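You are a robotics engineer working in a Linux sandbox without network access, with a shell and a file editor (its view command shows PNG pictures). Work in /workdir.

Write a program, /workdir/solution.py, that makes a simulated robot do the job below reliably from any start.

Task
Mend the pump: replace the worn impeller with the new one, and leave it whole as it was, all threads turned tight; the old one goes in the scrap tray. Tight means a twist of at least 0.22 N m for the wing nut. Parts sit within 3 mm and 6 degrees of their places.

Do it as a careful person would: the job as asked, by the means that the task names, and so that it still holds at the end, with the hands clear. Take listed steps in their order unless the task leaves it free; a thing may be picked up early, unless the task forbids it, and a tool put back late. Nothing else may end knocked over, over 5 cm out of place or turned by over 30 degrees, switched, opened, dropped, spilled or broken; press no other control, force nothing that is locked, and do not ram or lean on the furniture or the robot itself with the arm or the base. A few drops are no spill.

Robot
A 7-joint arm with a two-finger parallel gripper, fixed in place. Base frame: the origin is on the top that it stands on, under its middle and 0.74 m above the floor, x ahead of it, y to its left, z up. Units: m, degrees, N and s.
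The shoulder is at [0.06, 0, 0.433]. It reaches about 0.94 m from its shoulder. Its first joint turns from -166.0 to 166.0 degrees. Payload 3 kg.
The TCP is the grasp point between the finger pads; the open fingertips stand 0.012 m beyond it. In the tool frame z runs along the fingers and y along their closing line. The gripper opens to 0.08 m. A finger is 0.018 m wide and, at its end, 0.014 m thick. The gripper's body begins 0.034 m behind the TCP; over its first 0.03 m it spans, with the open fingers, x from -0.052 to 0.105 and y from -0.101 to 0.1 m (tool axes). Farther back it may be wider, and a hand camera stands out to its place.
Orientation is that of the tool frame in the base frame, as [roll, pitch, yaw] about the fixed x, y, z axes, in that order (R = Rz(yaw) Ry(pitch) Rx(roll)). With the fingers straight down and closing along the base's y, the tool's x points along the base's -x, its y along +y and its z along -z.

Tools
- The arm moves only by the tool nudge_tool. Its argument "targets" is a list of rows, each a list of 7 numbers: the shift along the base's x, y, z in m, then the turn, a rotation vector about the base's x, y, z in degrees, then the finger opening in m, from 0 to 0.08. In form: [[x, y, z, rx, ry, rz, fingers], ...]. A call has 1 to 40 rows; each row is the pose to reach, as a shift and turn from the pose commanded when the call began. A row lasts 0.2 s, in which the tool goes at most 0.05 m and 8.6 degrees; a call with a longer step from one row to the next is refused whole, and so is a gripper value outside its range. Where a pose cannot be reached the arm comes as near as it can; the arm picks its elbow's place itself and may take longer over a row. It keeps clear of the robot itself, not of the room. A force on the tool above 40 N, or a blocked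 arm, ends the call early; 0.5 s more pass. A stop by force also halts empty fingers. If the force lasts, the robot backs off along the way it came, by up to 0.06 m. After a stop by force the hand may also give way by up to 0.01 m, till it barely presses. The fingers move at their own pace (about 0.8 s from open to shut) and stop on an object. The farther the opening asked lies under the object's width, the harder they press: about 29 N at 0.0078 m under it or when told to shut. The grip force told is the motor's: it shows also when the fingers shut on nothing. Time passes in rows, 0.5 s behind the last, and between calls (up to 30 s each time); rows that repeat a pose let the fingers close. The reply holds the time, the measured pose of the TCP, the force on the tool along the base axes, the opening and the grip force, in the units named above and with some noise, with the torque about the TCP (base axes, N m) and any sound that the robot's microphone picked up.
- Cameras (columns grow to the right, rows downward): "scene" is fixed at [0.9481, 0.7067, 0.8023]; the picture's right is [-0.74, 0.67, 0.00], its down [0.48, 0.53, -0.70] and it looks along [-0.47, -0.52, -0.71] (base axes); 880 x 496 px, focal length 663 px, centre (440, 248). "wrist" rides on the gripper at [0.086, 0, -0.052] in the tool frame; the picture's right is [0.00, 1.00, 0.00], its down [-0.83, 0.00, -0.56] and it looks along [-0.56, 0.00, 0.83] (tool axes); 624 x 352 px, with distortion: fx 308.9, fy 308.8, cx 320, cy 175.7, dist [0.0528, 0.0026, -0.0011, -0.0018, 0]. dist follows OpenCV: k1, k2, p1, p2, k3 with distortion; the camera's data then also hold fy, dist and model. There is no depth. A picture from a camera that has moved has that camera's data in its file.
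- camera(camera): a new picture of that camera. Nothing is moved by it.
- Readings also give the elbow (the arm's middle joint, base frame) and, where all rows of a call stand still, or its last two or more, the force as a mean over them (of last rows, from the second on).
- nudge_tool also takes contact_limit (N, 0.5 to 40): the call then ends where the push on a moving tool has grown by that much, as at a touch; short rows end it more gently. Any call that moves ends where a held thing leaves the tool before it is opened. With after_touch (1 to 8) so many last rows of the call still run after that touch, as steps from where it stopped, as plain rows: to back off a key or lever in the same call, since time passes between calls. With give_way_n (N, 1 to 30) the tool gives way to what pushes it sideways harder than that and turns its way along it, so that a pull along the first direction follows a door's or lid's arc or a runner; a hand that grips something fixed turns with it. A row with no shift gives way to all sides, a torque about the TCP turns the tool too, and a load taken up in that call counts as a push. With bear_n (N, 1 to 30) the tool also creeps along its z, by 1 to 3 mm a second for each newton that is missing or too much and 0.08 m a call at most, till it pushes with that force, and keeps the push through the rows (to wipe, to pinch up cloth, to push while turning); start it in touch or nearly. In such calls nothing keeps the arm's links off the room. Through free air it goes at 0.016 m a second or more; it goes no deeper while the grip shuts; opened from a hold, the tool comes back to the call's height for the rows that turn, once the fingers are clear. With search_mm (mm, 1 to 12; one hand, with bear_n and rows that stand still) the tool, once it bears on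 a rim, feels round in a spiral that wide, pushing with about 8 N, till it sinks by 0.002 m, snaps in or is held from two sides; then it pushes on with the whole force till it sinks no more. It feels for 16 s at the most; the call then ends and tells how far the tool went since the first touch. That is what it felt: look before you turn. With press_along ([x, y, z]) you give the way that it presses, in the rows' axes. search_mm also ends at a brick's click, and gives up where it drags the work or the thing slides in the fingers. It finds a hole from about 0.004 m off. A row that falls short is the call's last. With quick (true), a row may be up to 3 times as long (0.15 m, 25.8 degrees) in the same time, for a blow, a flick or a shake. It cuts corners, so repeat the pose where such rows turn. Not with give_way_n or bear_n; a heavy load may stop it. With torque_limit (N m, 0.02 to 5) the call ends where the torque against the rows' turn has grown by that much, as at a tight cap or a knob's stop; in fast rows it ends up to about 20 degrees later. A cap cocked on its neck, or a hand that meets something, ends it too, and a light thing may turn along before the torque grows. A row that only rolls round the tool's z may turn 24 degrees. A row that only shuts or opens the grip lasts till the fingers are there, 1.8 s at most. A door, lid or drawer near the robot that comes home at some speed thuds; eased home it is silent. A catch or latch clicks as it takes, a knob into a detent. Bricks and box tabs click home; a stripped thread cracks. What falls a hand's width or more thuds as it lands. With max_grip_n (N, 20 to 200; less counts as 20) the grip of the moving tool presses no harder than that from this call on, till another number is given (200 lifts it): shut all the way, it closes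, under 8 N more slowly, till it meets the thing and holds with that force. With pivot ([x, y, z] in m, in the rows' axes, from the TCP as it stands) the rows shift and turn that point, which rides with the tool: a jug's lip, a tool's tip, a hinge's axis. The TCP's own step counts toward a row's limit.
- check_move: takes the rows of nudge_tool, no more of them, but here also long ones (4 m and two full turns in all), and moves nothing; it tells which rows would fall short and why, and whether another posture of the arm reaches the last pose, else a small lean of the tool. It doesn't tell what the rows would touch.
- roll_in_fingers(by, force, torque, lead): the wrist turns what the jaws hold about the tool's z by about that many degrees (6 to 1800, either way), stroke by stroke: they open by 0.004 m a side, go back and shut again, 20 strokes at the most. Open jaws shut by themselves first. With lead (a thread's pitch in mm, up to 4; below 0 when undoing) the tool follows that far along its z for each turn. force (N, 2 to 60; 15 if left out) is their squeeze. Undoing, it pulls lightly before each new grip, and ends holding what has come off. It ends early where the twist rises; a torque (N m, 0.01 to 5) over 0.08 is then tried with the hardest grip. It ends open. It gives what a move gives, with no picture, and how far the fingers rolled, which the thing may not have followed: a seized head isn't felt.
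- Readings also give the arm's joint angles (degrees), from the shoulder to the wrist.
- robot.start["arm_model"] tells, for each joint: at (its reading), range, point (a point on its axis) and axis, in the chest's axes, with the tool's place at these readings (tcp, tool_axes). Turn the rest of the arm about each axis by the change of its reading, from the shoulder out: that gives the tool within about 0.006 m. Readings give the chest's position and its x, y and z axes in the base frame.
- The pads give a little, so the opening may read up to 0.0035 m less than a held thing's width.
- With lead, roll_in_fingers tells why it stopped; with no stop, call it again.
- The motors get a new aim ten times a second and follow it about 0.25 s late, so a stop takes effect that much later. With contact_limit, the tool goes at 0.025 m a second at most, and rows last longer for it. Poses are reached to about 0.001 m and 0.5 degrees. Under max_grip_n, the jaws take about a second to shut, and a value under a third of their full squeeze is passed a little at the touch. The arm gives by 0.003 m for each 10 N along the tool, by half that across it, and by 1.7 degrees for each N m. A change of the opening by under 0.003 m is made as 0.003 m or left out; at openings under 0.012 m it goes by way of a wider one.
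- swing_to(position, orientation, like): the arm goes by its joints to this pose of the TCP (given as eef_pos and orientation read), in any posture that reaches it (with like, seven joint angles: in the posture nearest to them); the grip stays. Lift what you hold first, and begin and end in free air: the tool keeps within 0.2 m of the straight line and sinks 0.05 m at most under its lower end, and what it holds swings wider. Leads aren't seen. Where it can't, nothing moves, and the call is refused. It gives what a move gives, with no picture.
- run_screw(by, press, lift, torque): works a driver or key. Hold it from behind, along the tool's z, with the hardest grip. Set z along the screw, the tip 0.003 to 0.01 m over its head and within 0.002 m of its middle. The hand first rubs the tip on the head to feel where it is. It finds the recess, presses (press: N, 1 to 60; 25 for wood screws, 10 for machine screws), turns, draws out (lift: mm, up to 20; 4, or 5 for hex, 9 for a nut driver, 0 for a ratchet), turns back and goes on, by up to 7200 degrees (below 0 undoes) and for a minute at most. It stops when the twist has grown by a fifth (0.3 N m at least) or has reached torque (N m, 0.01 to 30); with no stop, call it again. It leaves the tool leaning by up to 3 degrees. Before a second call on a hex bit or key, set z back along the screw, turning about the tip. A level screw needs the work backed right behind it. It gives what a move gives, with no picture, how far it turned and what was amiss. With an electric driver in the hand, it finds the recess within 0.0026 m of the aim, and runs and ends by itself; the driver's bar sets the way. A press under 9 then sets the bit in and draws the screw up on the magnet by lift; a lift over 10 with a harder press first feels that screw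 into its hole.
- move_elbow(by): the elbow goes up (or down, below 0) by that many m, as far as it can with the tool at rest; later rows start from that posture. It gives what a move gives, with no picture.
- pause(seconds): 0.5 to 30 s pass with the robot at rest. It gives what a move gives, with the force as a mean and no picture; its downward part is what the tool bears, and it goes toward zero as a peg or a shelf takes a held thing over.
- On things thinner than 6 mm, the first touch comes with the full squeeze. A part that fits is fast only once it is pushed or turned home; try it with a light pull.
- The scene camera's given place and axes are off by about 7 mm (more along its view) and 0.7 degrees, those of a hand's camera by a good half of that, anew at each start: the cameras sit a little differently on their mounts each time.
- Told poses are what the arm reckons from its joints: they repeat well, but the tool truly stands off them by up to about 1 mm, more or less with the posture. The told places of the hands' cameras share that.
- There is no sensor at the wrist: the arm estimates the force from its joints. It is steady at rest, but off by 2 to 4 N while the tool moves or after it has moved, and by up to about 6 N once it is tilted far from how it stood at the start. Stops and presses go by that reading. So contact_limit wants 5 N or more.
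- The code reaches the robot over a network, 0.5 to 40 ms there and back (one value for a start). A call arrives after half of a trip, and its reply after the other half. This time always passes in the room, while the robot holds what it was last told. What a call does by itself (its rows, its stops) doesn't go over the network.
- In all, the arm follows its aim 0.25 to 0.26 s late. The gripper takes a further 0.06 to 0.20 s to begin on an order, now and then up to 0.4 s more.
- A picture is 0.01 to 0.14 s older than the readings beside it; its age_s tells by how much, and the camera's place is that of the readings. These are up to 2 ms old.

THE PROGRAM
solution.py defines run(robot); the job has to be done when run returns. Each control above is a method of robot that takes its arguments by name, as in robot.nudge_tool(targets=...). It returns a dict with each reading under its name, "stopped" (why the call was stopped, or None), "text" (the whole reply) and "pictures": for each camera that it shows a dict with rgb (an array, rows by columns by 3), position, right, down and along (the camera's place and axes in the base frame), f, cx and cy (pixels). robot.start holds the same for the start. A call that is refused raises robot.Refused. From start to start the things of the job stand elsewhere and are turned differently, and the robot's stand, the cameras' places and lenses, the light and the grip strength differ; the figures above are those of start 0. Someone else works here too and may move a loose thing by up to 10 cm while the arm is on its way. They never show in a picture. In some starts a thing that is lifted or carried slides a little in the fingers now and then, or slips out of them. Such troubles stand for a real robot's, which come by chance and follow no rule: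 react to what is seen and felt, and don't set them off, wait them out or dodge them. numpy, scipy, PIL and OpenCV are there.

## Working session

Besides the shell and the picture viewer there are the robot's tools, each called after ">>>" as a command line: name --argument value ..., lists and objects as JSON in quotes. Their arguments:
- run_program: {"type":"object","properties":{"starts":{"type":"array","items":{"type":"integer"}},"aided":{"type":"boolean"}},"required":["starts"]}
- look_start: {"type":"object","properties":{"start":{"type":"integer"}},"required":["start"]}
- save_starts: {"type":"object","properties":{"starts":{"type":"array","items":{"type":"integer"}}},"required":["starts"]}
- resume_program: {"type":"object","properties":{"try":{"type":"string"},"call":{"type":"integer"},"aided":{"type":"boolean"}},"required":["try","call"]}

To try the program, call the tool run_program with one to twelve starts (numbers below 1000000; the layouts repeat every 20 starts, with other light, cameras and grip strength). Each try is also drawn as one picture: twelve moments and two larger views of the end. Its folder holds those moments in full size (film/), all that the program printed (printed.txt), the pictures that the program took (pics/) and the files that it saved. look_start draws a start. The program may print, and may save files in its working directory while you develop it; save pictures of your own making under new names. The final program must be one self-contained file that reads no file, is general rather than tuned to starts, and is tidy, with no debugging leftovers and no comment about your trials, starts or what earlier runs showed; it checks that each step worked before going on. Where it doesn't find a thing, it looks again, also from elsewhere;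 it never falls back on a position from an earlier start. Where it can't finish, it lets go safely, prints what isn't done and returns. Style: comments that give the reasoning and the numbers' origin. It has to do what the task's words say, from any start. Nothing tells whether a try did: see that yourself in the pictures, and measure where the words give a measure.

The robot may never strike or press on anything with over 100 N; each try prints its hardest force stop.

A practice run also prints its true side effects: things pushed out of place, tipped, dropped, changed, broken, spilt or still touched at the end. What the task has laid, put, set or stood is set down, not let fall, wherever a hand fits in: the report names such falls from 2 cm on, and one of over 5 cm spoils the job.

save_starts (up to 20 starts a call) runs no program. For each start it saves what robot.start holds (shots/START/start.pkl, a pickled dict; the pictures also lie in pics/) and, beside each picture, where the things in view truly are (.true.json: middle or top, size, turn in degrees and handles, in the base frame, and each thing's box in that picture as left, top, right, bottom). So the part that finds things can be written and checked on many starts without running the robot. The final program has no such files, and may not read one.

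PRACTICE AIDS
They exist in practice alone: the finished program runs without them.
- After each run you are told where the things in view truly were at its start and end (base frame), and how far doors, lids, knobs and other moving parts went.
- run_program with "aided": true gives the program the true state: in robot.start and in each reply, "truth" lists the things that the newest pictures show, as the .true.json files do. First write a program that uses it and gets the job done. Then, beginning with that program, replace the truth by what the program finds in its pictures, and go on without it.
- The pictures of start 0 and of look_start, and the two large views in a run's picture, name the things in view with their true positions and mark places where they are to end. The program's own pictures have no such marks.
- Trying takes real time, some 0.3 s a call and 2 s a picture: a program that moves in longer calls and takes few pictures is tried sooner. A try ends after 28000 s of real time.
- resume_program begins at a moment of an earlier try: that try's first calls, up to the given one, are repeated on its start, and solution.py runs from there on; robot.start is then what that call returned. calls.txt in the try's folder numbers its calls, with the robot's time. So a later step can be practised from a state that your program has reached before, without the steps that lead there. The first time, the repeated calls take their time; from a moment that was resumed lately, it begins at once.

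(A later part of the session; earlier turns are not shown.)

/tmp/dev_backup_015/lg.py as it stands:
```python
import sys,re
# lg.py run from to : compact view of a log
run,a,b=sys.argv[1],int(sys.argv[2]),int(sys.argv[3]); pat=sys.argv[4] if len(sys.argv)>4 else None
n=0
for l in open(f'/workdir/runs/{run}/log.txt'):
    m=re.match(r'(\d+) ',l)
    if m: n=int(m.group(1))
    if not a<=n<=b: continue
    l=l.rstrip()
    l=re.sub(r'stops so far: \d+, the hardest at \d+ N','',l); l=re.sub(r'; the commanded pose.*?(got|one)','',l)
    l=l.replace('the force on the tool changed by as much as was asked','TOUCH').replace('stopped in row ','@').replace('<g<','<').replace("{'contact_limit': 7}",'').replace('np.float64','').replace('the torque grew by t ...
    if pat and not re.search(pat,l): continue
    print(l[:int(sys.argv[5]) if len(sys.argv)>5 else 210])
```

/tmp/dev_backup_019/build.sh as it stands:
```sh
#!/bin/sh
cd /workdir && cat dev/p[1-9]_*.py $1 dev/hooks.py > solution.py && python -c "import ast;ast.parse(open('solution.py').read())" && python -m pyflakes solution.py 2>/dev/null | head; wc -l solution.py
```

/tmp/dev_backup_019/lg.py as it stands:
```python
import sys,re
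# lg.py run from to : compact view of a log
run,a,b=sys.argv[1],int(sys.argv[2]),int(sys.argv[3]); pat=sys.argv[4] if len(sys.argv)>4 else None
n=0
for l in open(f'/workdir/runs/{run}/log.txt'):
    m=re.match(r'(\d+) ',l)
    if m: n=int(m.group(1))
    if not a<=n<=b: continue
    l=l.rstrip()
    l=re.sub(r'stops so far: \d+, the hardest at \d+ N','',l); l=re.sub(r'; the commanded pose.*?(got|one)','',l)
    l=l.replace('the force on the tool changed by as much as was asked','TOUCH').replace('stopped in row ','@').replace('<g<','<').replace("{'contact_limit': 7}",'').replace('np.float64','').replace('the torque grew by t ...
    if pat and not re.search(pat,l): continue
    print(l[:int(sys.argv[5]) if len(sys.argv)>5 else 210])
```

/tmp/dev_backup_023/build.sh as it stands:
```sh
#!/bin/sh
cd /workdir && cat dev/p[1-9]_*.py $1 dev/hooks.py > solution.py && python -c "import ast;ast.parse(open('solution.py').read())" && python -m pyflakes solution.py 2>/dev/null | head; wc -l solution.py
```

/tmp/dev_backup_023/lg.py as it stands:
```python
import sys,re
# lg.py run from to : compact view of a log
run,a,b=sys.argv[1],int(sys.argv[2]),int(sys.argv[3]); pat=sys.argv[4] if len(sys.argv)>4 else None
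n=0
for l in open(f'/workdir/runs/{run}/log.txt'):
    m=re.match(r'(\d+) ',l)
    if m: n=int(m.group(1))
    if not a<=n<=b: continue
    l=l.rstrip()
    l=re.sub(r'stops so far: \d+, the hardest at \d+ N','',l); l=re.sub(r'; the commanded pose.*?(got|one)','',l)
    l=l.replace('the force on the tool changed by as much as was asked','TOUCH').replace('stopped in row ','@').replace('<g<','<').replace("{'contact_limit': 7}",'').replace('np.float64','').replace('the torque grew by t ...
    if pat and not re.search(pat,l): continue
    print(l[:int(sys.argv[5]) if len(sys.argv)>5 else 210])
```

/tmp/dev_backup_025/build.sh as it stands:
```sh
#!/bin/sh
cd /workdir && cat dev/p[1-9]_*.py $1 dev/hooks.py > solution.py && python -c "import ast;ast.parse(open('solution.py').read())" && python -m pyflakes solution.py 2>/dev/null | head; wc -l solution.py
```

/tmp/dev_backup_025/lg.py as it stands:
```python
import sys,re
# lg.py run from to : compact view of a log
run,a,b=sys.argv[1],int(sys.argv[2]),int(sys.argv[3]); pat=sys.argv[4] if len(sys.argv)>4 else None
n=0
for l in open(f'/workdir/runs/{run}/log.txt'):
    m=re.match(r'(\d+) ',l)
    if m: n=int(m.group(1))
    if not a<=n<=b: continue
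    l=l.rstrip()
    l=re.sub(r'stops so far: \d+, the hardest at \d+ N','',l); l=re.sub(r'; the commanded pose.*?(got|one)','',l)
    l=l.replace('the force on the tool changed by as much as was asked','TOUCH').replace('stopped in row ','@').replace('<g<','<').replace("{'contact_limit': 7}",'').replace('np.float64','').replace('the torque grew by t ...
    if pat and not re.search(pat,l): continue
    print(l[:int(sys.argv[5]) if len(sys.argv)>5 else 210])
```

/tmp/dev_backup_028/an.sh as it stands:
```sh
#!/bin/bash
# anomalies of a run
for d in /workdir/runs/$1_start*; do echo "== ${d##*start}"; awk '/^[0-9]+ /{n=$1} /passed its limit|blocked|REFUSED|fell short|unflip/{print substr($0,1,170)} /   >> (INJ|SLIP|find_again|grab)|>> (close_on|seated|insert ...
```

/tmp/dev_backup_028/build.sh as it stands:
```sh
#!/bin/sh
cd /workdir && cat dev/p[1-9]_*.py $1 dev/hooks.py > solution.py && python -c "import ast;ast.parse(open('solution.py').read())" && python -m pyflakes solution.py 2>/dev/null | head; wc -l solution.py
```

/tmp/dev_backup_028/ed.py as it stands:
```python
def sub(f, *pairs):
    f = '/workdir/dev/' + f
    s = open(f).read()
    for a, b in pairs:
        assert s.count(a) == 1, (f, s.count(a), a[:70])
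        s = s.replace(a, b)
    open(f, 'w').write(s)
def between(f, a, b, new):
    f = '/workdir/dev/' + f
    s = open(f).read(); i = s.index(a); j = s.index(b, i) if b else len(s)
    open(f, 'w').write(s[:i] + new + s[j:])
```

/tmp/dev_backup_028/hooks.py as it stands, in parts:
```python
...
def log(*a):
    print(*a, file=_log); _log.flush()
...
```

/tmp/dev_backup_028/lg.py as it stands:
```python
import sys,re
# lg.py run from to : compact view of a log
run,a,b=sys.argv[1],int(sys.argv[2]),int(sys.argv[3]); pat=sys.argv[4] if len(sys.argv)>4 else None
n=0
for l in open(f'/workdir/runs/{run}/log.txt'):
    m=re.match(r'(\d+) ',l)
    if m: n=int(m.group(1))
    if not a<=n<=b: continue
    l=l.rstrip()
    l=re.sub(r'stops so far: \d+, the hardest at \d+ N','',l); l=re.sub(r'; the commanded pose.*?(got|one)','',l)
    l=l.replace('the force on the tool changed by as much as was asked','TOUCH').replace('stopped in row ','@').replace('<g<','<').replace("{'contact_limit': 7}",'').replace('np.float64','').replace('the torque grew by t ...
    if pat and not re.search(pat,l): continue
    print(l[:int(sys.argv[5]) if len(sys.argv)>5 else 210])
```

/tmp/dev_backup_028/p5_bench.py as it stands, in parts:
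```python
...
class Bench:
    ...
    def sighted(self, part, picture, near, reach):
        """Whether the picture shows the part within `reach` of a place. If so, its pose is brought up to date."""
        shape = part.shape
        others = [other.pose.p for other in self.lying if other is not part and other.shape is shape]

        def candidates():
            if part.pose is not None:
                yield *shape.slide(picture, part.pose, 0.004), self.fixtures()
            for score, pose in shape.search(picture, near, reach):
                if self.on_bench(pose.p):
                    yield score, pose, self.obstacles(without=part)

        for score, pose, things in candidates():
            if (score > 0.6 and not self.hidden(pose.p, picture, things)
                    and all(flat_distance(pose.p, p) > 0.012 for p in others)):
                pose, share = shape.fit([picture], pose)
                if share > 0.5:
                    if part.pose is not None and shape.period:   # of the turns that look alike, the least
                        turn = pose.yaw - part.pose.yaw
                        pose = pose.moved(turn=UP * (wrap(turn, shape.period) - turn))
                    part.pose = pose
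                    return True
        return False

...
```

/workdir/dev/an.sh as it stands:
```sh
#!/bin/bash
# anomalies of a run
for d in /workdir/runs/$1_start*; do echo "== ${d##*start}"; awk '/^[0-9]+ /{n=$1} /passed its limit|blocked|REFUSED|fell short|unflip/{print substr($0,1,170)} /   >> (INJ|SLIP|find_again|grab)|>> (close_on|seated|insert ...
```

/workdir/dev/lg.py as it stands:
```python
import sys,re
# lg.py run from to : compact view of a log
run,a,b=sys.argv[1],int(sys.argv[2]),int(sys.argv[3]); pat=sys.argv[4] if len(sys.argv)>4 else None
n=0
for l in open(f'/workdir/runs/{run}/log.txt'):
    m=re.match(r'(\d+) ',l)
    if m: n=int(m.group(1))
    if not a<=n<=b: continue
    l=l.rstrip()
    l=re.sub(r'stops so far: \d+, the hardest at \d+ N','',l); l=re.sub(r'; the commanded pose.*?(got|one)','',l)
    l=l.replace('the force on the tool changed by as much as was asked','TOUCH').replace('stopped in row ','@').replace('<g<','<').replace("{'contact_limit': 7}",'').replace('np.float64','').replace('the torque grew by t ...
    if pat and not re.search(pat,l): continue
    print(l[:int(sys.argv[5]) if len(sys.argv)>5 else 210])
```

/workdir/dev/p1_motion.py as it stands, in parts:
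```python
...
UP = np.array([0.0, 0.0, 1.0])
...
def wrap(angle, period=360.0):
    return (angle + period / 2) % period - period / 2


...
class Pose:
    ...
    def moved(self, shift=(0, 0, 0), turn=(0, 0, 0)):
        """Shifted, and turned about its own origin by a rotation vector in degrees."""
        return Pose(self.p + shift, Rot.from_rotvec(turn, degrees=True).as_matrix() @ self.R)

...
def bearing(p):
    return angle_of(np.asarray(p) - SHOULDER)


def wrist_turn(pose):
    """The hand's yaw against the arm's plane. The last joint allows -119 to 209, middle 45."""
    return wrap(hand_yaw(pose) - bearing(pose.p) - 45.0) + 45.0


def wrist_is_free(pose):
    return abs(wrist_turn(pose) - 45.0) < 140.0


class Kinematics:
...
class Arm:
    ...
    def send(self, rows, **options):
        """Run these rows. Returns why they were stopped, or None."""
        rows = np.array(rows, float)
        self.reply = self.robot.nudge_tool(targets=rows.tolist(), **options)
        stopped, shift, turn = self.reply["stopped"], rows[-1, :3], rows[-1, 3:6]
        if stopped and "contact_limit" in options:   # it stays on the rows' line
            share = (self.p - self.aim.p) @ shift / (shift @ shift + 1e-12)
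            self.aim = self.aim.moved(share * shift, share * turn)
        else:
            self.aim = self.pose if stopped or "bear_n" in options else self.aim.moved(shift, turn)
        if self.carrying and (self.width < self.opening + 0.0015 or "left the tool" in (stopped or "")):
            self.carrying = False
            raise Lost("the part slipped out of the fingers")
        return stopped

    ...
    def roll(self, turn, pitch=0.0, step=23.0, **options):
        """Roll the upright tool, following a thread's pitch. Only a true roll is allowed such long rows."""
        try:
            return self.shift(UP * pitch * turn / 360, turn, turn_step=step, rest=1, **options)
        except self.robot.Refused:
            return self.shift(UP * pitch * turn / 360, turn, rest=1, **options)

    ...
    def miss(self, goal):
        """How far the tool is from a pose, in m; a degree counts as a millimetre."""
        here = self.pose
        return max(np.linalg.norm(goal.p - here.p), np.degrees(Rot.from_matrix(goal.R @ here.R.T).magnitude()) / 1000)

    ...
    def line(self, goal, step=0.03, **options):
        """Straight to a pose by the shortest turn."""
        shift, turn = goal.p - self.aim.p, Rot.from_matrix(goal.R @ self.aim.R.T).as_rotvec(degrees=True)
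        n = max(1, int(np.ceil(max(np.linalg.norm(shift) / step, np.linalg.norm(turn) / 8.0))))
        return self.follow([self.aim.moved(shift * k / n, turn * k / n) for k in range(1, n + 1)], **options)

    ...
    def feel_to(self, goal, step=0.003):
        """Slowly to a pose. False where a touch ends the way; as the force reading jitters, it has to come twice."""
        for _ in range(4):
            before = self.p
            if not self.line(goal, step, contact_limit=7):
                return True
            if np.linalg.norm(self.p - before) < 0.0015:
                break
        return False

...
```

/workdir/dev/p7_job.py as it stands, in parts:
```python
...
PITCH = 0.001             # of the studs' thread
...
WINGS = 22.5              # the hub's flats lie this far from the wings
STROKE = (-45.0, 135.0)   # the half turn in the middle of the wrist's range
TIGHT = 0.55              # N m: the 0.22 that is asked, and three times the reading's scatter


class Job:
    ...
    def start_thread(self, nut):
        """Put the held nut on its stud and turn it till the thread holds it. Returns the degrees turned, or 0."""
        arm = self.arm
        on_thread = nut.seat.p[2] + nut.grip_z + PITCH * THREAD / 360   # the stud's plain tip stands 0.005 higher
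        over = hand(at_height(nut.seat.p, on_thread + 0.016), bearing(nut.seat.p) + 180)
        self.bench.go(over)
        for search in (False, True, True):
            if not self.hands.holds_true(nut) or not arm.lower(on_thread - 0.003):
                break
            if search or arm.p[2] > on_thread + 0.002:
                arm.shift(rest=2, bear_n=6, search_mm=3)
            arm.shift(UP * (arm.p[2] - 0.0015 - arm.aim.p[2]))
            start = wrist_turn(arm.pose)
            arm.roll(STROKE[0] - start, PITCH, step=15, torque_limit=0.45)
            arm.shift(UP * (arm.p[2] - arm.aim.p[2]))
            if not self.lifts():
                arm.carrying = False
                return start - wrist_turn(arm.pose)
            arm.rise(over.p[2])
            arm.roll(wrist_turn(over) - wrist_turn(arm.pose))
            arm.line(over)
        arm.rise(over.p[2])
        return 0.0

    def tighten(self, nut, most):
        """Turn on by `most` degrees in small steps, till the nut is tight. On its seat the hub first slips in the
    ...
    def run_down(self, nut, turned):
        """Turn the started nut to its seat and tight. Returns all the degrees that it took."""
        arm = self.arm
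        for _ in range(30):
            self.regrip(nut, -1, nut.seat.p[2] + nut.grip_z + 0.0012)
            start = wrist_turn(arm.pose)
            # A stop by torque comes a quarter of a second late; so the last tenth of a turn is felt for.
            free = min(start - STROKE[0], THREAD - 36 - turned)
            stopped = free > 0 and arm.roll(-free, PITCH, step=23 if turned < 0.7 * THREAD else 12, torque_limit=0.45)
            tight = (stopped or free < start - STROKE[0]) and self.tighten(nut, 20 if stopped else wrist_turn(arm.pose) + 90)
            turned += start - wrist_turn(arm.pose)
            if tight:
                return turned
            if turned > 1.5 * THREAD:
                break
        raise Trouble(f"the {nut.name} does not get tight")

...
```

```bash
cd /workdir && python dev/lg.py 032_start150 0 2000 "'cup'" 200; echo; python dev/lg.py 032_start138 0 2000 '>> (watch|locate|park|SLIP|find_again|grab|insert|seated)' 160
```

```text
   >> close_on ('cup', True, '[480.1, 169.6, 60.0] y-0.1', [0.2, 0.1, 27.9])
   >> park ('cup', '[635.1, 69.9, 0.0] y-142.9')
   >> watch ('cup', False, '[634.5, 70.7, 0.0] y0.0')
   >> watch ('cup', True, '[635.1, 70.8, 0.0] y0.0')
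   >> watch ('cup', True, '[635.1, 69.2, 0.0] y0.0')
   >> close_on ('cup', True, '[635.1, 69.6, 0.0] y0.0', [-0.6, 0.0, 27.9])
   >> insert ('cup', True)
   >> seated ('cup', True, [0.0, 0.0, 0.4], 0.0, 0.0)

   >> locate ('scrap tray', '[762.2, 125.7, 0.0] y0.7')
   >> locate ('scrap tray', '[760.4, 147.5, 0.0] y-0.0')
   >> locate ('new impeller', '[234.1, 107.4, 0.0] y17.1')
   >> locate ('new impeller', '[235.4, 107.4, 0.0] y18.7')
   >> park ('first wing nut', '[720.5, 14.2, 0.0] y113.8')
   >> park ('second wing nut', '[646.2, 149.3, 0.0] y141.7')
   >> park ('third wing nut', '[765.0, 49.4, 0.0] y56.6')
   >> park ('yoke', '[619.8, 48.9, 0.0] y5.2')
   >> park ('cup', '[631.2, 224.6, 0.0] y21.6')
   >> locate ('scrap tray', '[761.9, 148.8, 0.0] y-0.1')
   >> watch ('new impeller', True, '[235.0, 106.7, 0.0] y16.9')
   >> park ('new impeller', '[705.4, 254.0, 0.0] y96.4')
   >> watch ('new impeller', True, '[704.9, 253.5, -0.0] y96.4')
   >> watch ('new impeller', True, '[705.1, 253.6, -0.0] y96.2')
   >> insert ('new impeller', True)
   >> seated ('new impeller', True, [0.8, 0.5, -0.8], 0.3, 1.0)
   >> watch ('cup', True, '[631.4, 224.6, -0.0] y21.6')
   >> watch ('cup', True, '[631.1, 225.2, -0.0] y21.6')
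   >> insert ('cup', True)
   >> seated ('cup', True, [0.0, 0.0, 0.5], 0.0, 0.0)
   >> watch ('yoke', True, '[620.0, 48.9, -0.0] y5.3')
   >> watch ('yoke', True, '[620.3, 49.4, 0.0] y5.0')
   >> SLIPPED
   >> find_again ('yoke', '[616.6, 49.9, 0.0] y6.2', 0, True)
   >> watch ('yoke', True, '[617.0, 49.7, 0.0] y6.0')
   >> watch ('yoke', True, '[616.5, 49.6, 0.0] y6.1')
   >> insert ('yoke', True)
   >> seated ('yoke', True, [0.5, -0.4, -0.4], -0.3, 0.7)
   >> watch ('first wing nut', True, '[719.7, 13.6, -0.0] y113.1')
   >> watch ('first wing nut', True, '[719.8, 14.3, -0.0] y112.7')
   >> watch ('second wing nut', True, '[645.5, 149.3, 0.0] y142.3')
   >> watch ('second wing nut', True, '[645.9, 149.4, 0.0] y142.0')
   >> park ('second wing nut', '[620.1, 49.9, 0.0] y-17.1')
   >> watch ('second wing nut', True, '[620.0, 50.4, -0.0] y-17.1')
   >> watch ('second wing nut', True, '[620.1, 49.9, -0.0] y-17.0')
   >> park ('second wing nut', '[620.9, 49.5, 0.0] y-17.5')
   >> watch ('second wing nut', True, '[620.4, 49.7, -0.0] y-17.7')
   >> watch ('second wing nut', True, '[620.4, 49.5, -0.0] y-17.7')
   >> park ('second wing nut', '[620.1, 49.4, 0.0] y-17.1')
   >> watch ('second wing nut', True, '[619.7, 49.7, 0.0] y-17.2')
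   >> watch ('second wing nut', True, '[620.0, 49.5, 0.0] y-17.4')
   >> watch ('third wing nut', True, '[765.4, 49.2, -0.0] y56.6')
   >> watch ('third wing nut', True, '[765.3, 50.7, -0.0] y57.0')
```

```bash
cd /workdir && python dev/lg.py 032_start138 664 800 'start_thread|close_on' 175 | sed 's/<do_up//; s/<start_thread//' | head -110
```

```text
691 1031s jaws<close_on<take<pick_up [646.0, 149.5, 14.2] y-15.5 l-0 F [-1, 1, 1] T 0.11 w14.3 j [100, 62, 36, -7]
   >> close_on ('second wing nut', True, '[645.7, 149.4, 0.0] y142.3', [0.2, 0.0, 14.2])
692 1032s rise<travel<go [645.0, 149.7, 159.9] y-15.5 l-0 F [1, 1, 1] T -0.1 w14.3 j [111, 52, 45, -2]
693 1039s travel<go [381.6, 197.8, 160.0] y-148.7 l0 F [3, -2, 0] T -0.02 w13.9 j [157, 28, 12, -200]
694 1040s travel<go [381.7, 197.9, 135.7] y-148.5 l-0 F [1, 0, 0] T 0.15 w13.9 j [155, 37, 9, -207]
695 1042s feel_to<lower [382.0, 197.9, 122.6] y-148.7 l-0 F [-2, 0, 1] T 0.04 w13.9 j [154, 39, 8, -208]  out of reach, approached as far as the arm can: ro
696 1043s rise [382.1, 198.1, 141.4] y-148.6 l-0 F [-2, 0, 0] T -0.14 w13.9 j [156, 34, 10, -204]
   >> start_thread ('second wing nut', 0)
718 1079s jaws<close_on<take<pick_up [619.5, 50.4, 13.6] y-174.2 l-0 F [0, 0, 1] T 0.05 w14.3 j [112, 39, 20, -207]
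   >> close_on ('second wing nut', True, '[620.0, 50.1, -0.0] y-16.6', [0.5, -0.0, 13.6])
719 1080s rise<travel<go [619.4, 50.1, 159.9] y-174.3 l-0 F [0, 0, 0] T -0.08 w14.3 j [122, 33, 32, -203]
720 1083s travel<go [381.2, 196.9, 159.8] y-148.6 l0 F [0, 0, 0] T -0.03 w14.3 j [158, 27, 12, -199]
721 1084s travel<go [381.2, 197.7, 135.8] y-148.6 l0 F [0, -1, 2] T 0.07 w14.3 j [155, 36, 9, -206]
722 1086s feel_to<lower [382.1, 198.0, 123.5] y-148.2 l-1 F [-2, -3, 2] T 0.13 w14.3 j [154, 38, 8, -208]  out of reach, approached as far as the arm can: r
723 1087s rise [381.5, 198.4, 141.8] y-148.2 l-1 F [1, 1, -2] T -0.01 w14.3 j [156, 33, 10, -204]
   >> start_thread ('second wing nut', 0)
744 1122s jaws<close_on<take<pick_up [620.5, 50.0, 14.1] y-175.5 l-0 F [1, -1, 1] T 0.02 w14.3 j [111, 42, 21, -208]
   >> close_on ('second wing nut', True, '[620.4, 49.6, -0.0] y-17.7', [-0.1, 0.0, 14.1])
745 1124s rise<travel<go [620.3, 50.1, 159.8] y-175.4 l-0 F [0, 0, 0] T -0.06 w14.3 j [122, 33, 32, -202]
746 1126s travel<go [381.4, 197.4, 159.6] y-148.5 l0 F [0, 0, 1] T 0.08 w14.3 j [158, 26, 12, -198]
747 1127s travel<go [382.0, 197.3, 136.1] y-148.6 l0 F [-1, 0, 2] T 0.03 w14.3 j [156, 32, 8, -203]
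748 1130s feel_to<lower [381.7, 198.4, 122.5] y-148.6 l-0 F [0, 0, 1] T -0.01 w14.3 j [154, 38, 8, -208]  out of reach, approached as far as the arm can: ro
749 1130s rise [381.9, 198.6, 142.0] y-148.5 l-0 F [0, -1, -2] T -0.18 w14.3 j [156, 33, 10, -204]
   >> start_thread ('second wing nut', 0)
771 1166s jaws<close_on<take<pick_up [619.5, 49.6, 14.0] y-174.6 l0 F [2, 0, 2] T 0.07 w14.3 j [112, 41, 20, -209]
   >> close_on ('second wing nut', True, '[619.9, 49.6, 0.0] y-16.9', [0.4, -0.0, 14.0])
772 1168s rise<travel<go [619.1, 49.8, 159.9] y-174.6 l0 F [1, 0, 0] T 0.03 w14.3 j [122, 34, 32, -203]
773 1170s travel<go [381.0, 198.3, 160.0] y-148.6 l0 F [2, 0, 1] T 0.05 w14.3 j [158, 27, 12, -199]
774 1171s travel<go [381.9, 197.6, 135.6] y-148.6 l0 F [0, 1, 1] T 0.05 w14.3 j [155, 36, 9, -206]
775 1174s feel_to<lower [381.2, 197.3, 120.6] y-148.6 l-1 F [-3, 0, 3] T 0.1 w14.3 j [154, 40, 8, -209]  out of reach, approached as far as the arm can: row
776 1175s feel_to<lower [381.1, 197.3, 120.6] y-148.6 l-1 F [0, 1, 2] T 0.11 w14.3 j [154, 39, 8, -209]  @3: TOUCH
777 1176s start_thread [381.1, 197.3, 120.6] y-148.6 l-1 F [-1, 0, 5] T 0.1 w14.3 j [154, 39, 8, -209]
778 1180s roll [382.0, 197.6, 120.1] y-13.5 l-1 F [1, 1, 7] T 0.15 w14.3 j [149, 79, 26, -11] {'torque_limit': 0.45}
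779 1180s start_thread [382.0, 197.6, 120.1] y-13.5 l-1 F [3, 2, 0] T 0.12 w14.3 j [149, 79, 26, -11]
780 1181s lifts [382.0, 197.6, 120.1] y-13.5 l-1 F [6, 2, -10] T 0.12 w14.3 j [149, 79, 26, -10]
781 1182s lifts [382.0, 197.6, 120.1] y-13.5 l-1 F [3, 2, 0] T 0.13 w14.3 j [149, 79, 26, -10]
   >> start_thread ('second wing nut', 225)
786 1188s jaws<close_on<regrip<run_down [381.5, 197.9, 115.1] y121.6 l-1 F [0, 0, 1] T 0.11 w14.3 j [149, 70, 20, -141]
   >> close_on ('second wing nut', True, '[381.6, 197.7, 101.2] y144.1', [0.4, -0.1, 13.9])
792 1197s jaws<close_on<regrip<run_down [381.1, 197.8, 115.1] y166.0 l-0 F [2, 0, 1] T 0.14 w14.3 j [150, 65, 15, -182]
   >> close_on ('second wing nut', True, '[381.6, 197.7, 101.2] y-171.6', [0.5, -0.0, 13.9])
798 1206s jaws<close_on<regrip<run_down [381.1, 197.9, 114.6] y166.2 l-0 F [1, -1, 0] T 0.09 w14.3 j [150, 66, 16, -183]
   >> close_on ('second wing nut', True, '[381.6, 197.7, 101.2] y-171.3', [0.6, -0.0, 13.4])
```

```bash
cd /workdir && python dev/lg.py 032_start138 0 660 'start_thread|survey \(' 175 | sed 's/<do_up//; s/<start_thread//' | head -30;  python dev/lg.py 032_start138 850 1047 'start_thread' 175 | sed 's/<do_up//; s/<start_thread//' | head -20; python dev/lg.py 032_start138 135 150 . 175
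```

```text
   >> survey ('[430.0, 169.6, 0.0] y-0.1', 2)
574 866s rise<travel<go [719.4, 13.8, 159.7] y90.2 l-0 F [0, 0, 0] T -0.01 w14.3 j [96, 58, 56, -120]
575 870s travel<go [478.5, 197.6, 159.8] y-154.7 l0 F [0, 0, -1] T -0.06 w14.3 j [141, 40, 23, -208]
576 870s travel<go [478.7, 197.7, 159.8] y-154.8 l0 F [0, 0, -2] T -0.07 w14.3 j [141, 33, 22, -204] {'by': 0.2} out of reach, approached as far as the arm 
577 871s travel<go [478.5, 197.4, 135.8] y-154.9 l0 F [0, 0, 2] T 0.07 w14.3 j [140, 37, 19, -206]
578 874s feel_to<lower [477.9, 197.4, 120.3] y-154.8 l0 F [-1, -2, 0] T 0.1 w14.3 j [139, 39, 17, -209]  @10: TOUCH
579 875s feel_to<lower [477.9, 197.4, 120.3] y-154.8 l0 F [-1, -2, 0] T 0.09 w14.3 j [139, 39, 17, -209]  @3: TOUCH
580 876s start_thread [477.9, 197.4, 120.3] y-154.8 l0 F [-2, -2, 3] T 0.1 w14.3 j [139, 39, 17, -209]
581 879s roll [479.2, 197.4, 119.6] y-19.8 l-0 F [1, -2, 3] T 0.05 w14.3 j [135, 74, 38, -4] {'torque_limit': 0.45}
582 880s start_thread [479.2, 197.4, 119.6] y-19.8 l-0 F [2, -2, 0] T 0.06 w14.3 j [135, 74, 38, -4]
583 881s lifts [479.2, 197.3, 119.6] y-19.8 l-0 F [5, -2, -9] T 0.05 w14.3 j [135, 74, 38, -4]
584 882s lifts [479.2, 197.3, 119.6] y-19.8 l-0 F [2, -2, 0] T 0.06 w14.3 j [135, 74, 38, -4]
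   >> start_thread ('first wing nut', 225)
909 1351s rise<travel<go [764.4, 49.7, 160.4] y79.7 l-0 F [2, 0, 0] T 0.0 w14.3 j [83, 55, 59, -102]
910 1354s travel<go [430.5, 113.6, 160.0] y-162.9 l0 F [0, 0, 1] T 0.01 w14.3 j [154, 40, 16, -209]
911 1356s travel<go [430.1, 113.5, 159.8] y-163.0 l-0 F [1, -2, 0] T -0.08 w14.3 j [156, 27, 13, -199] {'by': 0.2} out of reach, approached as far as the ar
912 1357s travel<go [430.2, 113.1, 136.3] y-163.1 l-0 F [1, -1, 1] T 0.05 w14.3 j [154, 35, 10, -206]
913 1359s feel_to<lower [430.3, 113.8, 120.8] y-163.1 l-1 F [1, 0, -2] T -0.03 w14.3 j [152, 38, 8, -208]  @10: TOUCH
914 1360s feel_to<lower [430.6, 114.1, 120.7] y-163.0 l-1 F [0, -1, 3] T -0.06 w14.3 j [152, 38, 9, -208]  @3: TOUCH
915 1361s start_thread [430.6, 114.0, 120.7] y-163.0 l-1 F [-1, -1, 5] T -0.07 w14.3 j [152, 38, 9, -208]
916 1366s roll [429.7, 113.7, 119.8] y-27.8 l-1 F [-4, -1, 6] T 0.12 w14.3 j [148, 77, 27, -9] {'torque_limit': 0.45}
917 1367s start_thread [429.7, 113.7, 119.9] y-27.8 l-1 F [-3, -2, 2] T 0.11 w14.3 j [148, 77, 27, -9]
918 1368s lifts [429.7, 113.7, 119.9] y-27.8 l-1 F [0, -2, -7] T 0.11 w14.3 j [148, 77, 27, -9]
919 1369s lifts [429.7, 113.7, 119.9] y-27.8 l-1 F [-3, -2, 3] T 0.12 w14.3 j [148, 77, 27, -9]
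   >> start_thread ('third wing nut', 225)
135 190s travel<go<park<take_off [719.6, 13.6, 160.5] y136.1 l0 F [-1, -1, -1] T 0.03 w14.3 j [99, 29, 42, -152] {'by': 0.2} out of reach, approached as far as the arm can: ro
136 190s travel<go<park<take_off [719.7, 13.8, 160.0] y136.1 l0 F [0, 0, 0] T 0.01 w14.3 j [99, 29, 42, -152]
137 PIC park<take_off
138 192s set_down<park<take_off [719.4, 14.1, 31.9] y136.1 l0 F [-1, 0, 0] T 0.13 w14.3 j [88, 61, 45, -166]
139 195s feel_to<lower<set_down<park [720.0, 14.5, 13.4] y136.1 l0 F [0, -2, 1] T 0.13 w14.3 j [86, 65, 46, -167]  @13: TOUCH
140 196s feel_to<lower<set_down<park [720.2, 14.6, 13.4] y136.1 l0 F [-1, -1, 1] T 0.08 w14.3 j [86, 65, 46, -167]  @4: TOUCH
141 198s jaws<let_go<set_down<park [719.7, 14.2, 13.3] y136.1 l0 F [-1, -1, 0] T 0.05 w42.2 j [86, 65, 46, -167]
142 199s rise<let_go<set_down<park [719.1, 14.4, 63.2] y136.1 l0 F [0, -2, 0] T -0.01 w42.2 j [91, 63, 49, -167]
   >> park ('first wing nut', '[720.5, 14.2, 0.0] y113.8')
143 199s jaws<reach_for<lift_off<pick_up [719.5, 14.2, 63.2] y136.1 l0 F [0, -2, 0] T 0.0 w42.2 j [91, 63, 49, -167]
144 201s rise<travel<go<reach_for [719.8, 14.3, 160.0] y136.1 l0 F [-1, 0, 0] T -0.08 w42.2 j [96, 58, 55, -166]
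145 204s travel<go<reach_for<lift_off [381.4, 196.8, 159.6] y22.0 l0 F [1, -1, 1] T 0.08 w42.2 j [151, 78, 42, -43]
146 206s travel<go<reach_for<lift_off [381.8, 197.3, 160.0] y22.4 l0 F [0, 0, 0] T -0.03 w42.2 j [156, 37, 14, -18] {'by': 0.2} out of reach, approached as far as the arm can:
147 207s travel<go<reach_for<lift_off [382.1, 197.8, 149.6] y22.3 l0 F [0, -1, -1] T 0.16 w42.2 j [155, 42, 13, -21]
148 210s feel_to<reach_for<lift_off<pick_up [381.7, 197.7, 114.3] y22.3 l0 F [-1, 0, -1] T 0.06 w42.2 j [149, 69, 17, -41] 
149 211s jaws<close_on<reach_for<lift_off [381.7, 197.7, 114.3] y22.3 l0 F [-1, 0, 0] T 0.06 w14.3 j [149, 69, 17, -41]
   >> close_on ('second wing nut', True, '[381.6, 197.7, 100.0] y-0.1', [0.1, -0.0, 14.3])
150 213s roll<unscrew<lift_off<pick_up [381.7, 197.7, 114.7] y167.0 l0 F [1, -1, 3] T 0.09 w14.3 j [150, 67, 16, -184]
```

```bash
cd /workdir && python - <<'E'
import re,glob,collections,numpy as np
oor=collections.Counter(); rows=[]
for f in sorted(glob.glob('runs/02[2-9]*/log.txt')+glob.glob('runs/03*/log.txt')):
    for l in open(f):
        m=re.match(r'(\d+) \d+s (\S+) \[([-\d.]+), ([-\d.]+), ([-\d.]+)\] y([-\d.]+) l(-?\d+).* j \[(-?\d+), (-?\d+), (-?\d+), (-?\d+)\](.*)',l)
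        if not m: continue
        w=m.group(2).replace('_slippy<','').replace('g<',''); x,y,z,yaw=map(float,m.group(3,4,5,6)); j=list(map(int,m.group(8,9,10,11)))
        b=np.degrees(np.arctan2(y,x-60)); turn=(yaw-b-45+180)%360-180+45
        rows.append((f.split('/')[1],int(m.group(1)),w,turn,np.hypot(x-60,y),z,*j,'out of reach' in m.group(12) and "'by'" not in m.group(12)))
        if rows[-1][-1]: oor[w]+=1
print(oor.most_common(30))
print('out of reach rows outside travel:')
for r in rows:
    if r[-1] and not r[2].startswith('travel'): print(r[0],r[1],r[2][:45],'turn %.0f r %.0f z %.0f'%r[3:6],r[6:10])
a=np.array([(r[3],r[7],r[9]) for r in rows if r[2].startswith('roll<start_thread')]); print('end of first stroke: turn, j5, j7',a.min(0),a.max(0),len(a))
a=np.array([(r[3],r[7],r[9]) for r in rows if r[2].startswith('roll<')]); print('rolls: turn, j5, j7',a.min(0),a.max(0),len(a))
for lo in range(-120,220,20):
    a=np.array([(r[7],r[9]) for r in rows if lo<=r[3]<lo+20])
    if len(a): print(lo,len(a),'j5',a[:,0].min(),a[:,0].max(),'j7',a[:,1].min(),a[:,1].max(), 'at limit',np.sum((a[:,1]<-206)|(a[:,1]>116)))
E
```

```text
[('travel<set_down', 4), ('travel<travel', 4), ('feel_to<lower<start_thread<do_up', 4), ('travel<rise', 3), ('feel_to<take<pick_up', 2)]
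out of reach rows outside travel:
026_start1 454 feel_to<take<pick_up turn 153 r 221 z 50 (157, 65, 25, -208)
027_start1 598 feel_to<take<pick_up turn 153 r 220 z 51 (158, 64, 25, -208)
032_start138 695 feel_to<lower<start_thread<do_up turn 180 r 378 z 123 (154, 39, 8, -208)
032_start138 722 feel_to<lower<start_thread<do_up turn 180 r 378 z 124 (154, 38, 8, -208)
032_start138 748 feel_to<lower<start_thread<do_up turn 180 r 378 z 122 (154, 38, 8, -208)
032_start138 775 feel_to<lower<start_thread<do_up turn 180 r 377 z 121 (154, 40, 8, -209)
end of first stroke: turn, j5, j7 [-45.56640952   3.         -11.        ] [-44.63860358  79.          42.        ] 109
rolls: turn, j5, j7 [ -90.51731993  -67.         -190.        ] [135.92993157  84.          75.        ] 12103
-120 180 j5 4 104 j7 0 109 at limit 0
-100 901 j5 -22 81 j7 2 100 at limit 0
-80 1558 j5 -30 81 j7 4 100 at limit 0
-60 14447 j5 -32 94 j7 -34 68 at limit 0
-40 2700 j5 -54 89 j7 -40 71 at limit 0
-20 3390 j5 -163 164 j7 -206 94 at limit 0
0 3406 j5 -46 163 j7 -184 31 at limit 0
20 1561 j5 -92 98 j7 -104 25 at limit 0
40 1162 j5 -73 71 j7 -117 28 at limit 0
60 3102 j5 -57 75 j7 -129 0 at limit 0
80 3089 j5 -77 77 j7 -179 -24 at limit 0
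100 755 j5 -74 13 j7 -141 -23 at limit 0
120 14732 j5 -71 86 j7 -190 -55 at limit 0
140 1075 j5 -81 65 j7 -208 -99 at limit 9
160 2485 j5 -66 62 j7 -209 -113 at limit 22
180 491 j5 -65 43 j7 -209 -131 at limit 22
200 4 j5 -58 -26 j7 -182 -158 at limit 0
```

```bash
cd /workdir && grep -E '^(695|696|775|776) ' runs/032_start138/log.txt; grep -E '^(69[4-7]|77[4-7]) ' runs/032_start138/aims.txt; sed -n '694,697p' runs/032_start138/calls.txt | cut -c1-300; grep -h "out of reach" runs/0[23]*/log.txt | grep -v "'by'" | cut -c1-330 | head -16; grep -h "'by'" runs/032_start138/log.txt | head -2
```

```text
695 1042s feel_to<lower<start_thread<do_up [382.0, 197.9, 122.6] y-148.7 l-0 F [-2, 0, 1] T 0.04 w13.9 j [154, 39, 8, -208] {'contact_limit': 7} out of reach, approached as far as the arm can: row 9 (row 9: joint 3, 7 at its end (1 is at the shoulder); short by 0.004 m and 1.0 degrees)
696 1043s rise<start_thread<do_up [382.1, 198.1, 141.4] y-148.6 l-0 F [-2, 0, 0] T -0.14 w13.9 j [156, 34, 10, -204] 
775 1174s feel_to<lower<start_thread<do_up [381.2, 197.3, 120.6] y-148.6 l-1 F [-3, 0, 3] T 0.1 w14.3 j [154, 40, 8, -209] {'contact_limit': 7} out of reach, approached as far as the arm can: row 10 (row 10: joint 3, 7 at its end (1 is at the shoulder); short by 0.004 m and 1.0 degrees) stopped in row 10: the force on the tool changed by as much as was asked; the commanded pose now lies on the row's line, as far along as the tool got
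776 1175s feel_to<lower<start_thread<do_up [381.1, 197.3, 120.6] y-148.6 l-1 F [0, 1, 2] T 0.11 w14.3 j [154, 39, 8, -209] {'contact_limit': 7} stopped in row 3: the force on the tool changed by as much as was asked; the commanded pose now lies on the row's line, as far along as the tool got
694 0.10 0.18 -0.30 F
695 0.38 0.15 5.60 O
696 0.48 0.35 5.40 F
697 -0.40 0.10 0.40 F
774 0.30 -0.12 -0.40 F
775 -0.45 -0.40 -0.00 S
776 -0.55 -0.40 0.00 S
777 -0.55 -0.40 1.50 F
694 1040.0 s nudge_tool
695 1042.3 s nudge_tool
696 1043.0 s nudge_tool
697 1044.0 s nudge_tool
355 514s _slippy<travel<_slippy<set_down [670.6, -51.2, 250.5] y-4.5 l-64 F [1, 0, -1] T -0.28 w23.3 j [130, 163, 43, -95]  out of reach, approached as far as the arm can: row 18 (row 18: joint 5 at its end (1 is at the shoulder); short by 0.0 m and 8.0 degrees)
361 539s _slippy<travel<_slippy<set_down [669.8, -50.4, 249.8] y-4.9 l-64 F [1, -1, 0] T -0.16 w23.3 j [130, 163, 43, -93]  out of reach, approached as far as the arm can: row 18 (row 18: joint 5 at its end (1 is at the shoulder); short by 0.0 m and 8.0 degrees)
367 564s _slippy<travel<_slippy<set_down [669.7, -50.8, 250.1] y-4.7 l-64 F [1, 0, 0] T -0.29 w23.3 j [131, 163, 44, -90]  out of reach, approached as far as the arm can: row 18 (row 18: joint 5 at its end (1 is at the shoulder); short by 0.0 m and 8.0 degrees)
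373 588s _slippy<travel<_slippy<set_down [620.3, -46.7, 280.7] y7.9 l-70 F [2, 0, -1] T -0.13 w23.3 j [143, 163, 53, -139]  out of reach, approached as far as the arm can: row 10 (row 10: joint 5 at its end (1 is at the shoulder); short by 0.004 m and 2.0 degrees)
352 514s _slippy<travel<_slippy<rise [494.8, 446.0, 250.5] y45.8 l-64 F [-3, -1, -2] T 0.07 w23.1 j [129, 163, 44, -89]  out of reach, approached as far as the arm can: row 19 (row 19: joint 5 at its end (1 is at the shoulder); short by 0.001 m and 7.0 degrees)
358 543s _slippy<travel<_slippy<rise [494.3, 445.9, 251.3] y45.9 l-64 F [-1, -1, 0] T 0.2 w23.1 j [129, 163, 44, -91]  out of reach, approached as far as the arm can: row 18 (row 18: joint 5 at its end (1 is at the shoulder); short by 0.002 m and 7.0 degrees)
370 594s _slippy<travel<_slippy<rise [456.7, 407.7, 280.0] y58.8 l-70 F [-1, 0, -1] T 0.11 w23.1 j [138, 163, 40, -184]  out of reach, approached as far as the arm can: row 10 (row 10: joint 5 at its end (1 is at the shoulder); short by 0.004 m and 2.0 degrees)
507 791s _slippy<travel<_slippy<travel [424.0, 516.5, 249.6] y54.7 l-64 F [0, 1, -3] T -0.07 w23.1 j [127, -163, 43, 91]  out of reach, approached as far as the arm can: row 26 (row 26: joint 5 at its end (1 is at the shoulder); short by 0.0 m and 7.0 degrees)
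513 817s _slippy<travel<_slippy<travel [403.0, 482.9, 272.5] y65.1 l-78 F [0, 2, -4] T -0.01 w23.1 j [138, 163, 54, -168]  out of reach, approached as far as the arm can: row 12 (row 12: joint 3, 5 at its end (1 is at the shoulder); short by 0.005 m and 3.0 degrees)
519 842s _slippy<travel<_slippy<travel [423.8, 516.5, 250.1] y55.0 l-64 F [1, 1, -3] T -0.08 w22.9 j [126, 163, 40, -103]  out of reach, approached as far as the arm can: row 17 (row 17: joint 5 at its end (1 is at the shoulder); short by 0.0 m and 7.0 degrees)
525 867s _slippy<travel<_slippy<travel [392.3, 470.5, 281.1] y67.5 l-70 F [-1, 1, -3] T -0.16 w22.9 j [137, 163, 39, -183]  out of reach, approached as far as the arm can: row 10 (row 10: joint 5 at its end (1 is at the shoulder); short by 0.005 m and 2.0 degrees)
454 673s _slippy<feel_to<take<pick_up [244.9, 121.0, 50.5] y-174.1 l-24 F [-1, -1, 0] T -0.19 w55.6 j [157, 65, 25, -208] {'contact_limit': 7} out of reach, approached as far as the arm can: row 9 (row 9: joint 3, 7 at its end (1 is at the shoulder); short by 0.005 m and 0.0 degrees)
598 944s _slippy<feel_to<take<pick_up [244.5, 120.1, 51.4] y-173.5 l-25 F [2, -1, 0] T -0.05 w69.7 j [158, 64, 25, -208] {'contact_limit': 7} out of reach, approached as far as the arm can: row 9 (row 9: joint 3, 7 at its end (1 is at the shoulder); short by 0.005 m and 0.0 degrees)
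695 1042s feel_to<lower<start_thread<do_up [382.0, 197.9, 122.6] y-148.7 l-0 F [-2, 0, 1] T 0.04 w13.9 j [154, 39, 8, -208] {'contact_limit': 7} out of reach, approached as far as the arm can: row 9 (row 9: joint 3, 7 at its end (1 is at the shoulder); short by 0.004 m and 1.0 degrees)
722 1086s feel_to<lower<start_thread<do_up [382.1, 198.0, 123.5] y-148.2 l-1 F [-2, -3, 2] T 0.13 w14.3 j [154, 38, 8, -208] {'contact_limit': 7} out of reach, approached as far as the arm can: row 9 (row 9: joint 3, 7 at its end (1 is at the shoulder); short by 0.004 m and 1.0 degrees)
748 1130s feel_to<lower<start_thread<do_up [381.7, 198.4, 122.5] y-148.6 l-0 F [0, 0, 1] T -0.01 w14.3 j [154, 38, 8, -208] {'contact_limit': 7} out of reach, approached as far as the arm can: row 9 (row 9: joint 3, 7 at its end (1 is at the shoulder); short by 0.004 m and 1.0 degrees)
35 47s travel<look_from_above<locate<look_round [720.6, 118.1, 342.4] y10.1 l20 F [-2, 1, 0] T -0.06 w80.0 j [68, 12, 91, -6] {'by': 0.2} out of reach, approached as far as the arm can: row 1
43 58s travel<go<reach_for<lift_off [478.1, 197.5, 160.3] y22.4 l-0 F [1, -1, 0] T 0.07 w42.0 j [142, 26, 20, -16] {'by': 0.2} out of reach, approached as far as the arm can: row 1
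```

```bash
cd /workdir && python - <<'E'
exec(open('/workdir/dev/ed.py').read())
sub('p1_motion.py',
('''def wrist_is_free(pose):
    return abs(wrist_turn(pose) - 45.0) < 140.0
''','''def wrist_is_free(pose):
    """Near the base the arm sets its elbow aside, which takes up to 60 degrees off the upper end."""
    return -100.0 < wrist_turn(pose) < 145.0
'''),
('''        else:
            self.aim = self.pose if stopped or "bear_n" in options else self.aim.moved(shift, turn)
''','''        elif stopped or "bear_n" in options or "out of reach" in self.reply["text"]:
            self.aim = self.pose
        else:
            self.aim = self.aim.moved(shift, turn)
'''),
('''            if not self.line(goal, step, contact_limit=7):
                return True
''','''            if not self.line(goal, step, contact_limit=7) and self.miss(goal) < 0.003:
                return True
'''))
sub('p5_bench.py',
('''                    if part.pose is not None and shape.period:   # of the turns that look alike, the least
                        turn = pose.yaw - part.pose.yaw
                        pose = pose.moved(turn=UP * (wrap(turn, shape.period) - turn))
''','''                    if part.pose is not None:   # of the turns that look alike, the least
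                        turn = pose.yaw - part.pose.yaw
                        pose = pose.moved(turn=UP * (wrap(turn, shape.period or 1) - turn))
'''))
sub('p7_job.py',
('''STROKE = (-45.0, 135.0)   # the half turn in the middle of the wrist's range
''','''STROKE = (-45.0, 135.0)   # the half turn in the middle of the wrist's range
LONG_STROKE_END = -90.0   # as far as it may go on in doing up
'''),
('''bearing(nut.seat.p) + 180)
''','''bearing(nut.seat.p) + STROKE[1])
'''),
('''            arm.roll(STROKE[0] - start, PITCH, step=15, torque_limit=0.45)
''','''            arm.roll(LONG_STROKE_END - start, PITCH, step=15, torque_limit=0.45)
'''),
('''            tight = (stopped or free < start - STROKE[0]) and self.tighten(nut, 20 if stopped else wrist_turn(arm.pose) + 90)
''','''            most = 20 if stopped else wrist_turn(arm.pose) - LONG_STROKE_END
            tight = (stopped or free < start - STROKE[0]) and self.tighten(nut, most)
'''))
E
grep -n "feel_to\|\.lower(" dev/p[1-7]_*.py; python - <<'E'
# how far from its goal does an unstopped feel_to end?  (p - aim in mm, from the aims logs)
import glob,re,numpy as np
v=[]
for d in glob.glob('/workdir/runs/032_*')+glob.glob('/workdir/runs/028_*'):
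    w={int(l.split()[0]):l for l in open(d+'/log.txt') if re.match(r'\d+ ',l)}
    for l in open(d+'/aims.txt'):
        n,x,y,z,k=l.split()
        if k=='O' and 'feel_to' in w[int(n)]: v.append((np.linalg.norm([float(x),float(y),float(z)]),d[-8:],n,w[int(n)].split()[2]))
v.sort(); print(len(v)); [print(q) for q in v[-12:]]
E
```

```text
dev/p1_motion.py:315:    def feel_to(self, goal, step=0.003):
dev/p1_motion.py:327:        return not self.feel_to(self.at_height(z), step)
dev/p6_hands.py:117:            if arm.feel_to(grip) or arm.miss(grip) < 0.003:
dev/p6_hands.py:172:        if (arm.feel_to(grip) or arm.miss(grip) < 0.006) and self.close_on(part, exact=False):
dev/p6_hands.py:181:    def feel_top(self, part):
dev/p6_hands.py:189:        arm.lower(top[2] - 0.01, 0.001)
dev/p6_hands.py:199:        if not arm.lower(0.005) or arm.p[2] > grip.p[2] + 0.009 + slack:
dev/p7_job.py:79:        if part is self.cup and part.pose.tilt < TOPPLE and self.hands.feel_top(part) < -0.008:   # its mouth is up
dev/p7_job.py:94:        if arm.feel_to(grip) and self.hands.close_on(part):
dev/p7_job.py:254:            if not self.hands.holds_true(nut) or not arm.lower(on_thread - 0.003):
dev/p7_job.py:326:            arm.lower(grip.p[2] - 0.003)
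dev/p7_job.py:332:                    arm.lower(grip.p[2] - 0.003)
dev/p7_job.py:345:            part.pose = seat.moved(UP * self.hands.feel_top(part))
361
(np.float64(1.0134100848126586), 'start110', '682', 'jaws<feel_top<seated<fit')
(np.float64(1.1437657102746175), 'start100', '495', 'feel_to<take<pick_up<fit')
(np.float64(1.794881611694766), 'start140', '423', 'feel_to<take<pick_up<fit')
(np.float64(2.5068905041904004), 'start101', '495', 'feel_to<lower<insert<fit')
(np.float64(2.528635995947222), 'start150', '509', 'feel_to<lower<insert<fit')
(np.float64(2.652357441974969), 'start111', '500', 'feel_to<lower<insert<fit')
(np.float64(2.6786190471957747), 'start106', '500', 'feel_to<lower<insert<fit')
(np.float64(2.726022743852296), 'start138', '456', 'feel_to<lower<insert<fit')
(np.float64(2.7780748730010862), 'start110', '702', 'feel_to<lower<insert<fit')
(np.float64(5.549702694739602), 'start138', '748', 'feel_to<lower<start_thread<do_up')
(np.float64(5.61488201122695), 'start138', '695', 'feel_to<lower<start_thread<do_up')
(np.float64(6.53008422610306), 'start138', '722', 'feel_to<lower<start_thread<do_up')
```

```bash
cd /workdir && dev/build.sh && cat >> dev/an.sh <<'E'
for d in /workdir/runs/$1_start*; do grep -H "out of reach" $d/log.txt | grep -v "'by'" | cut -c14-200; done
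E
```

```text
1921 solution.py
```

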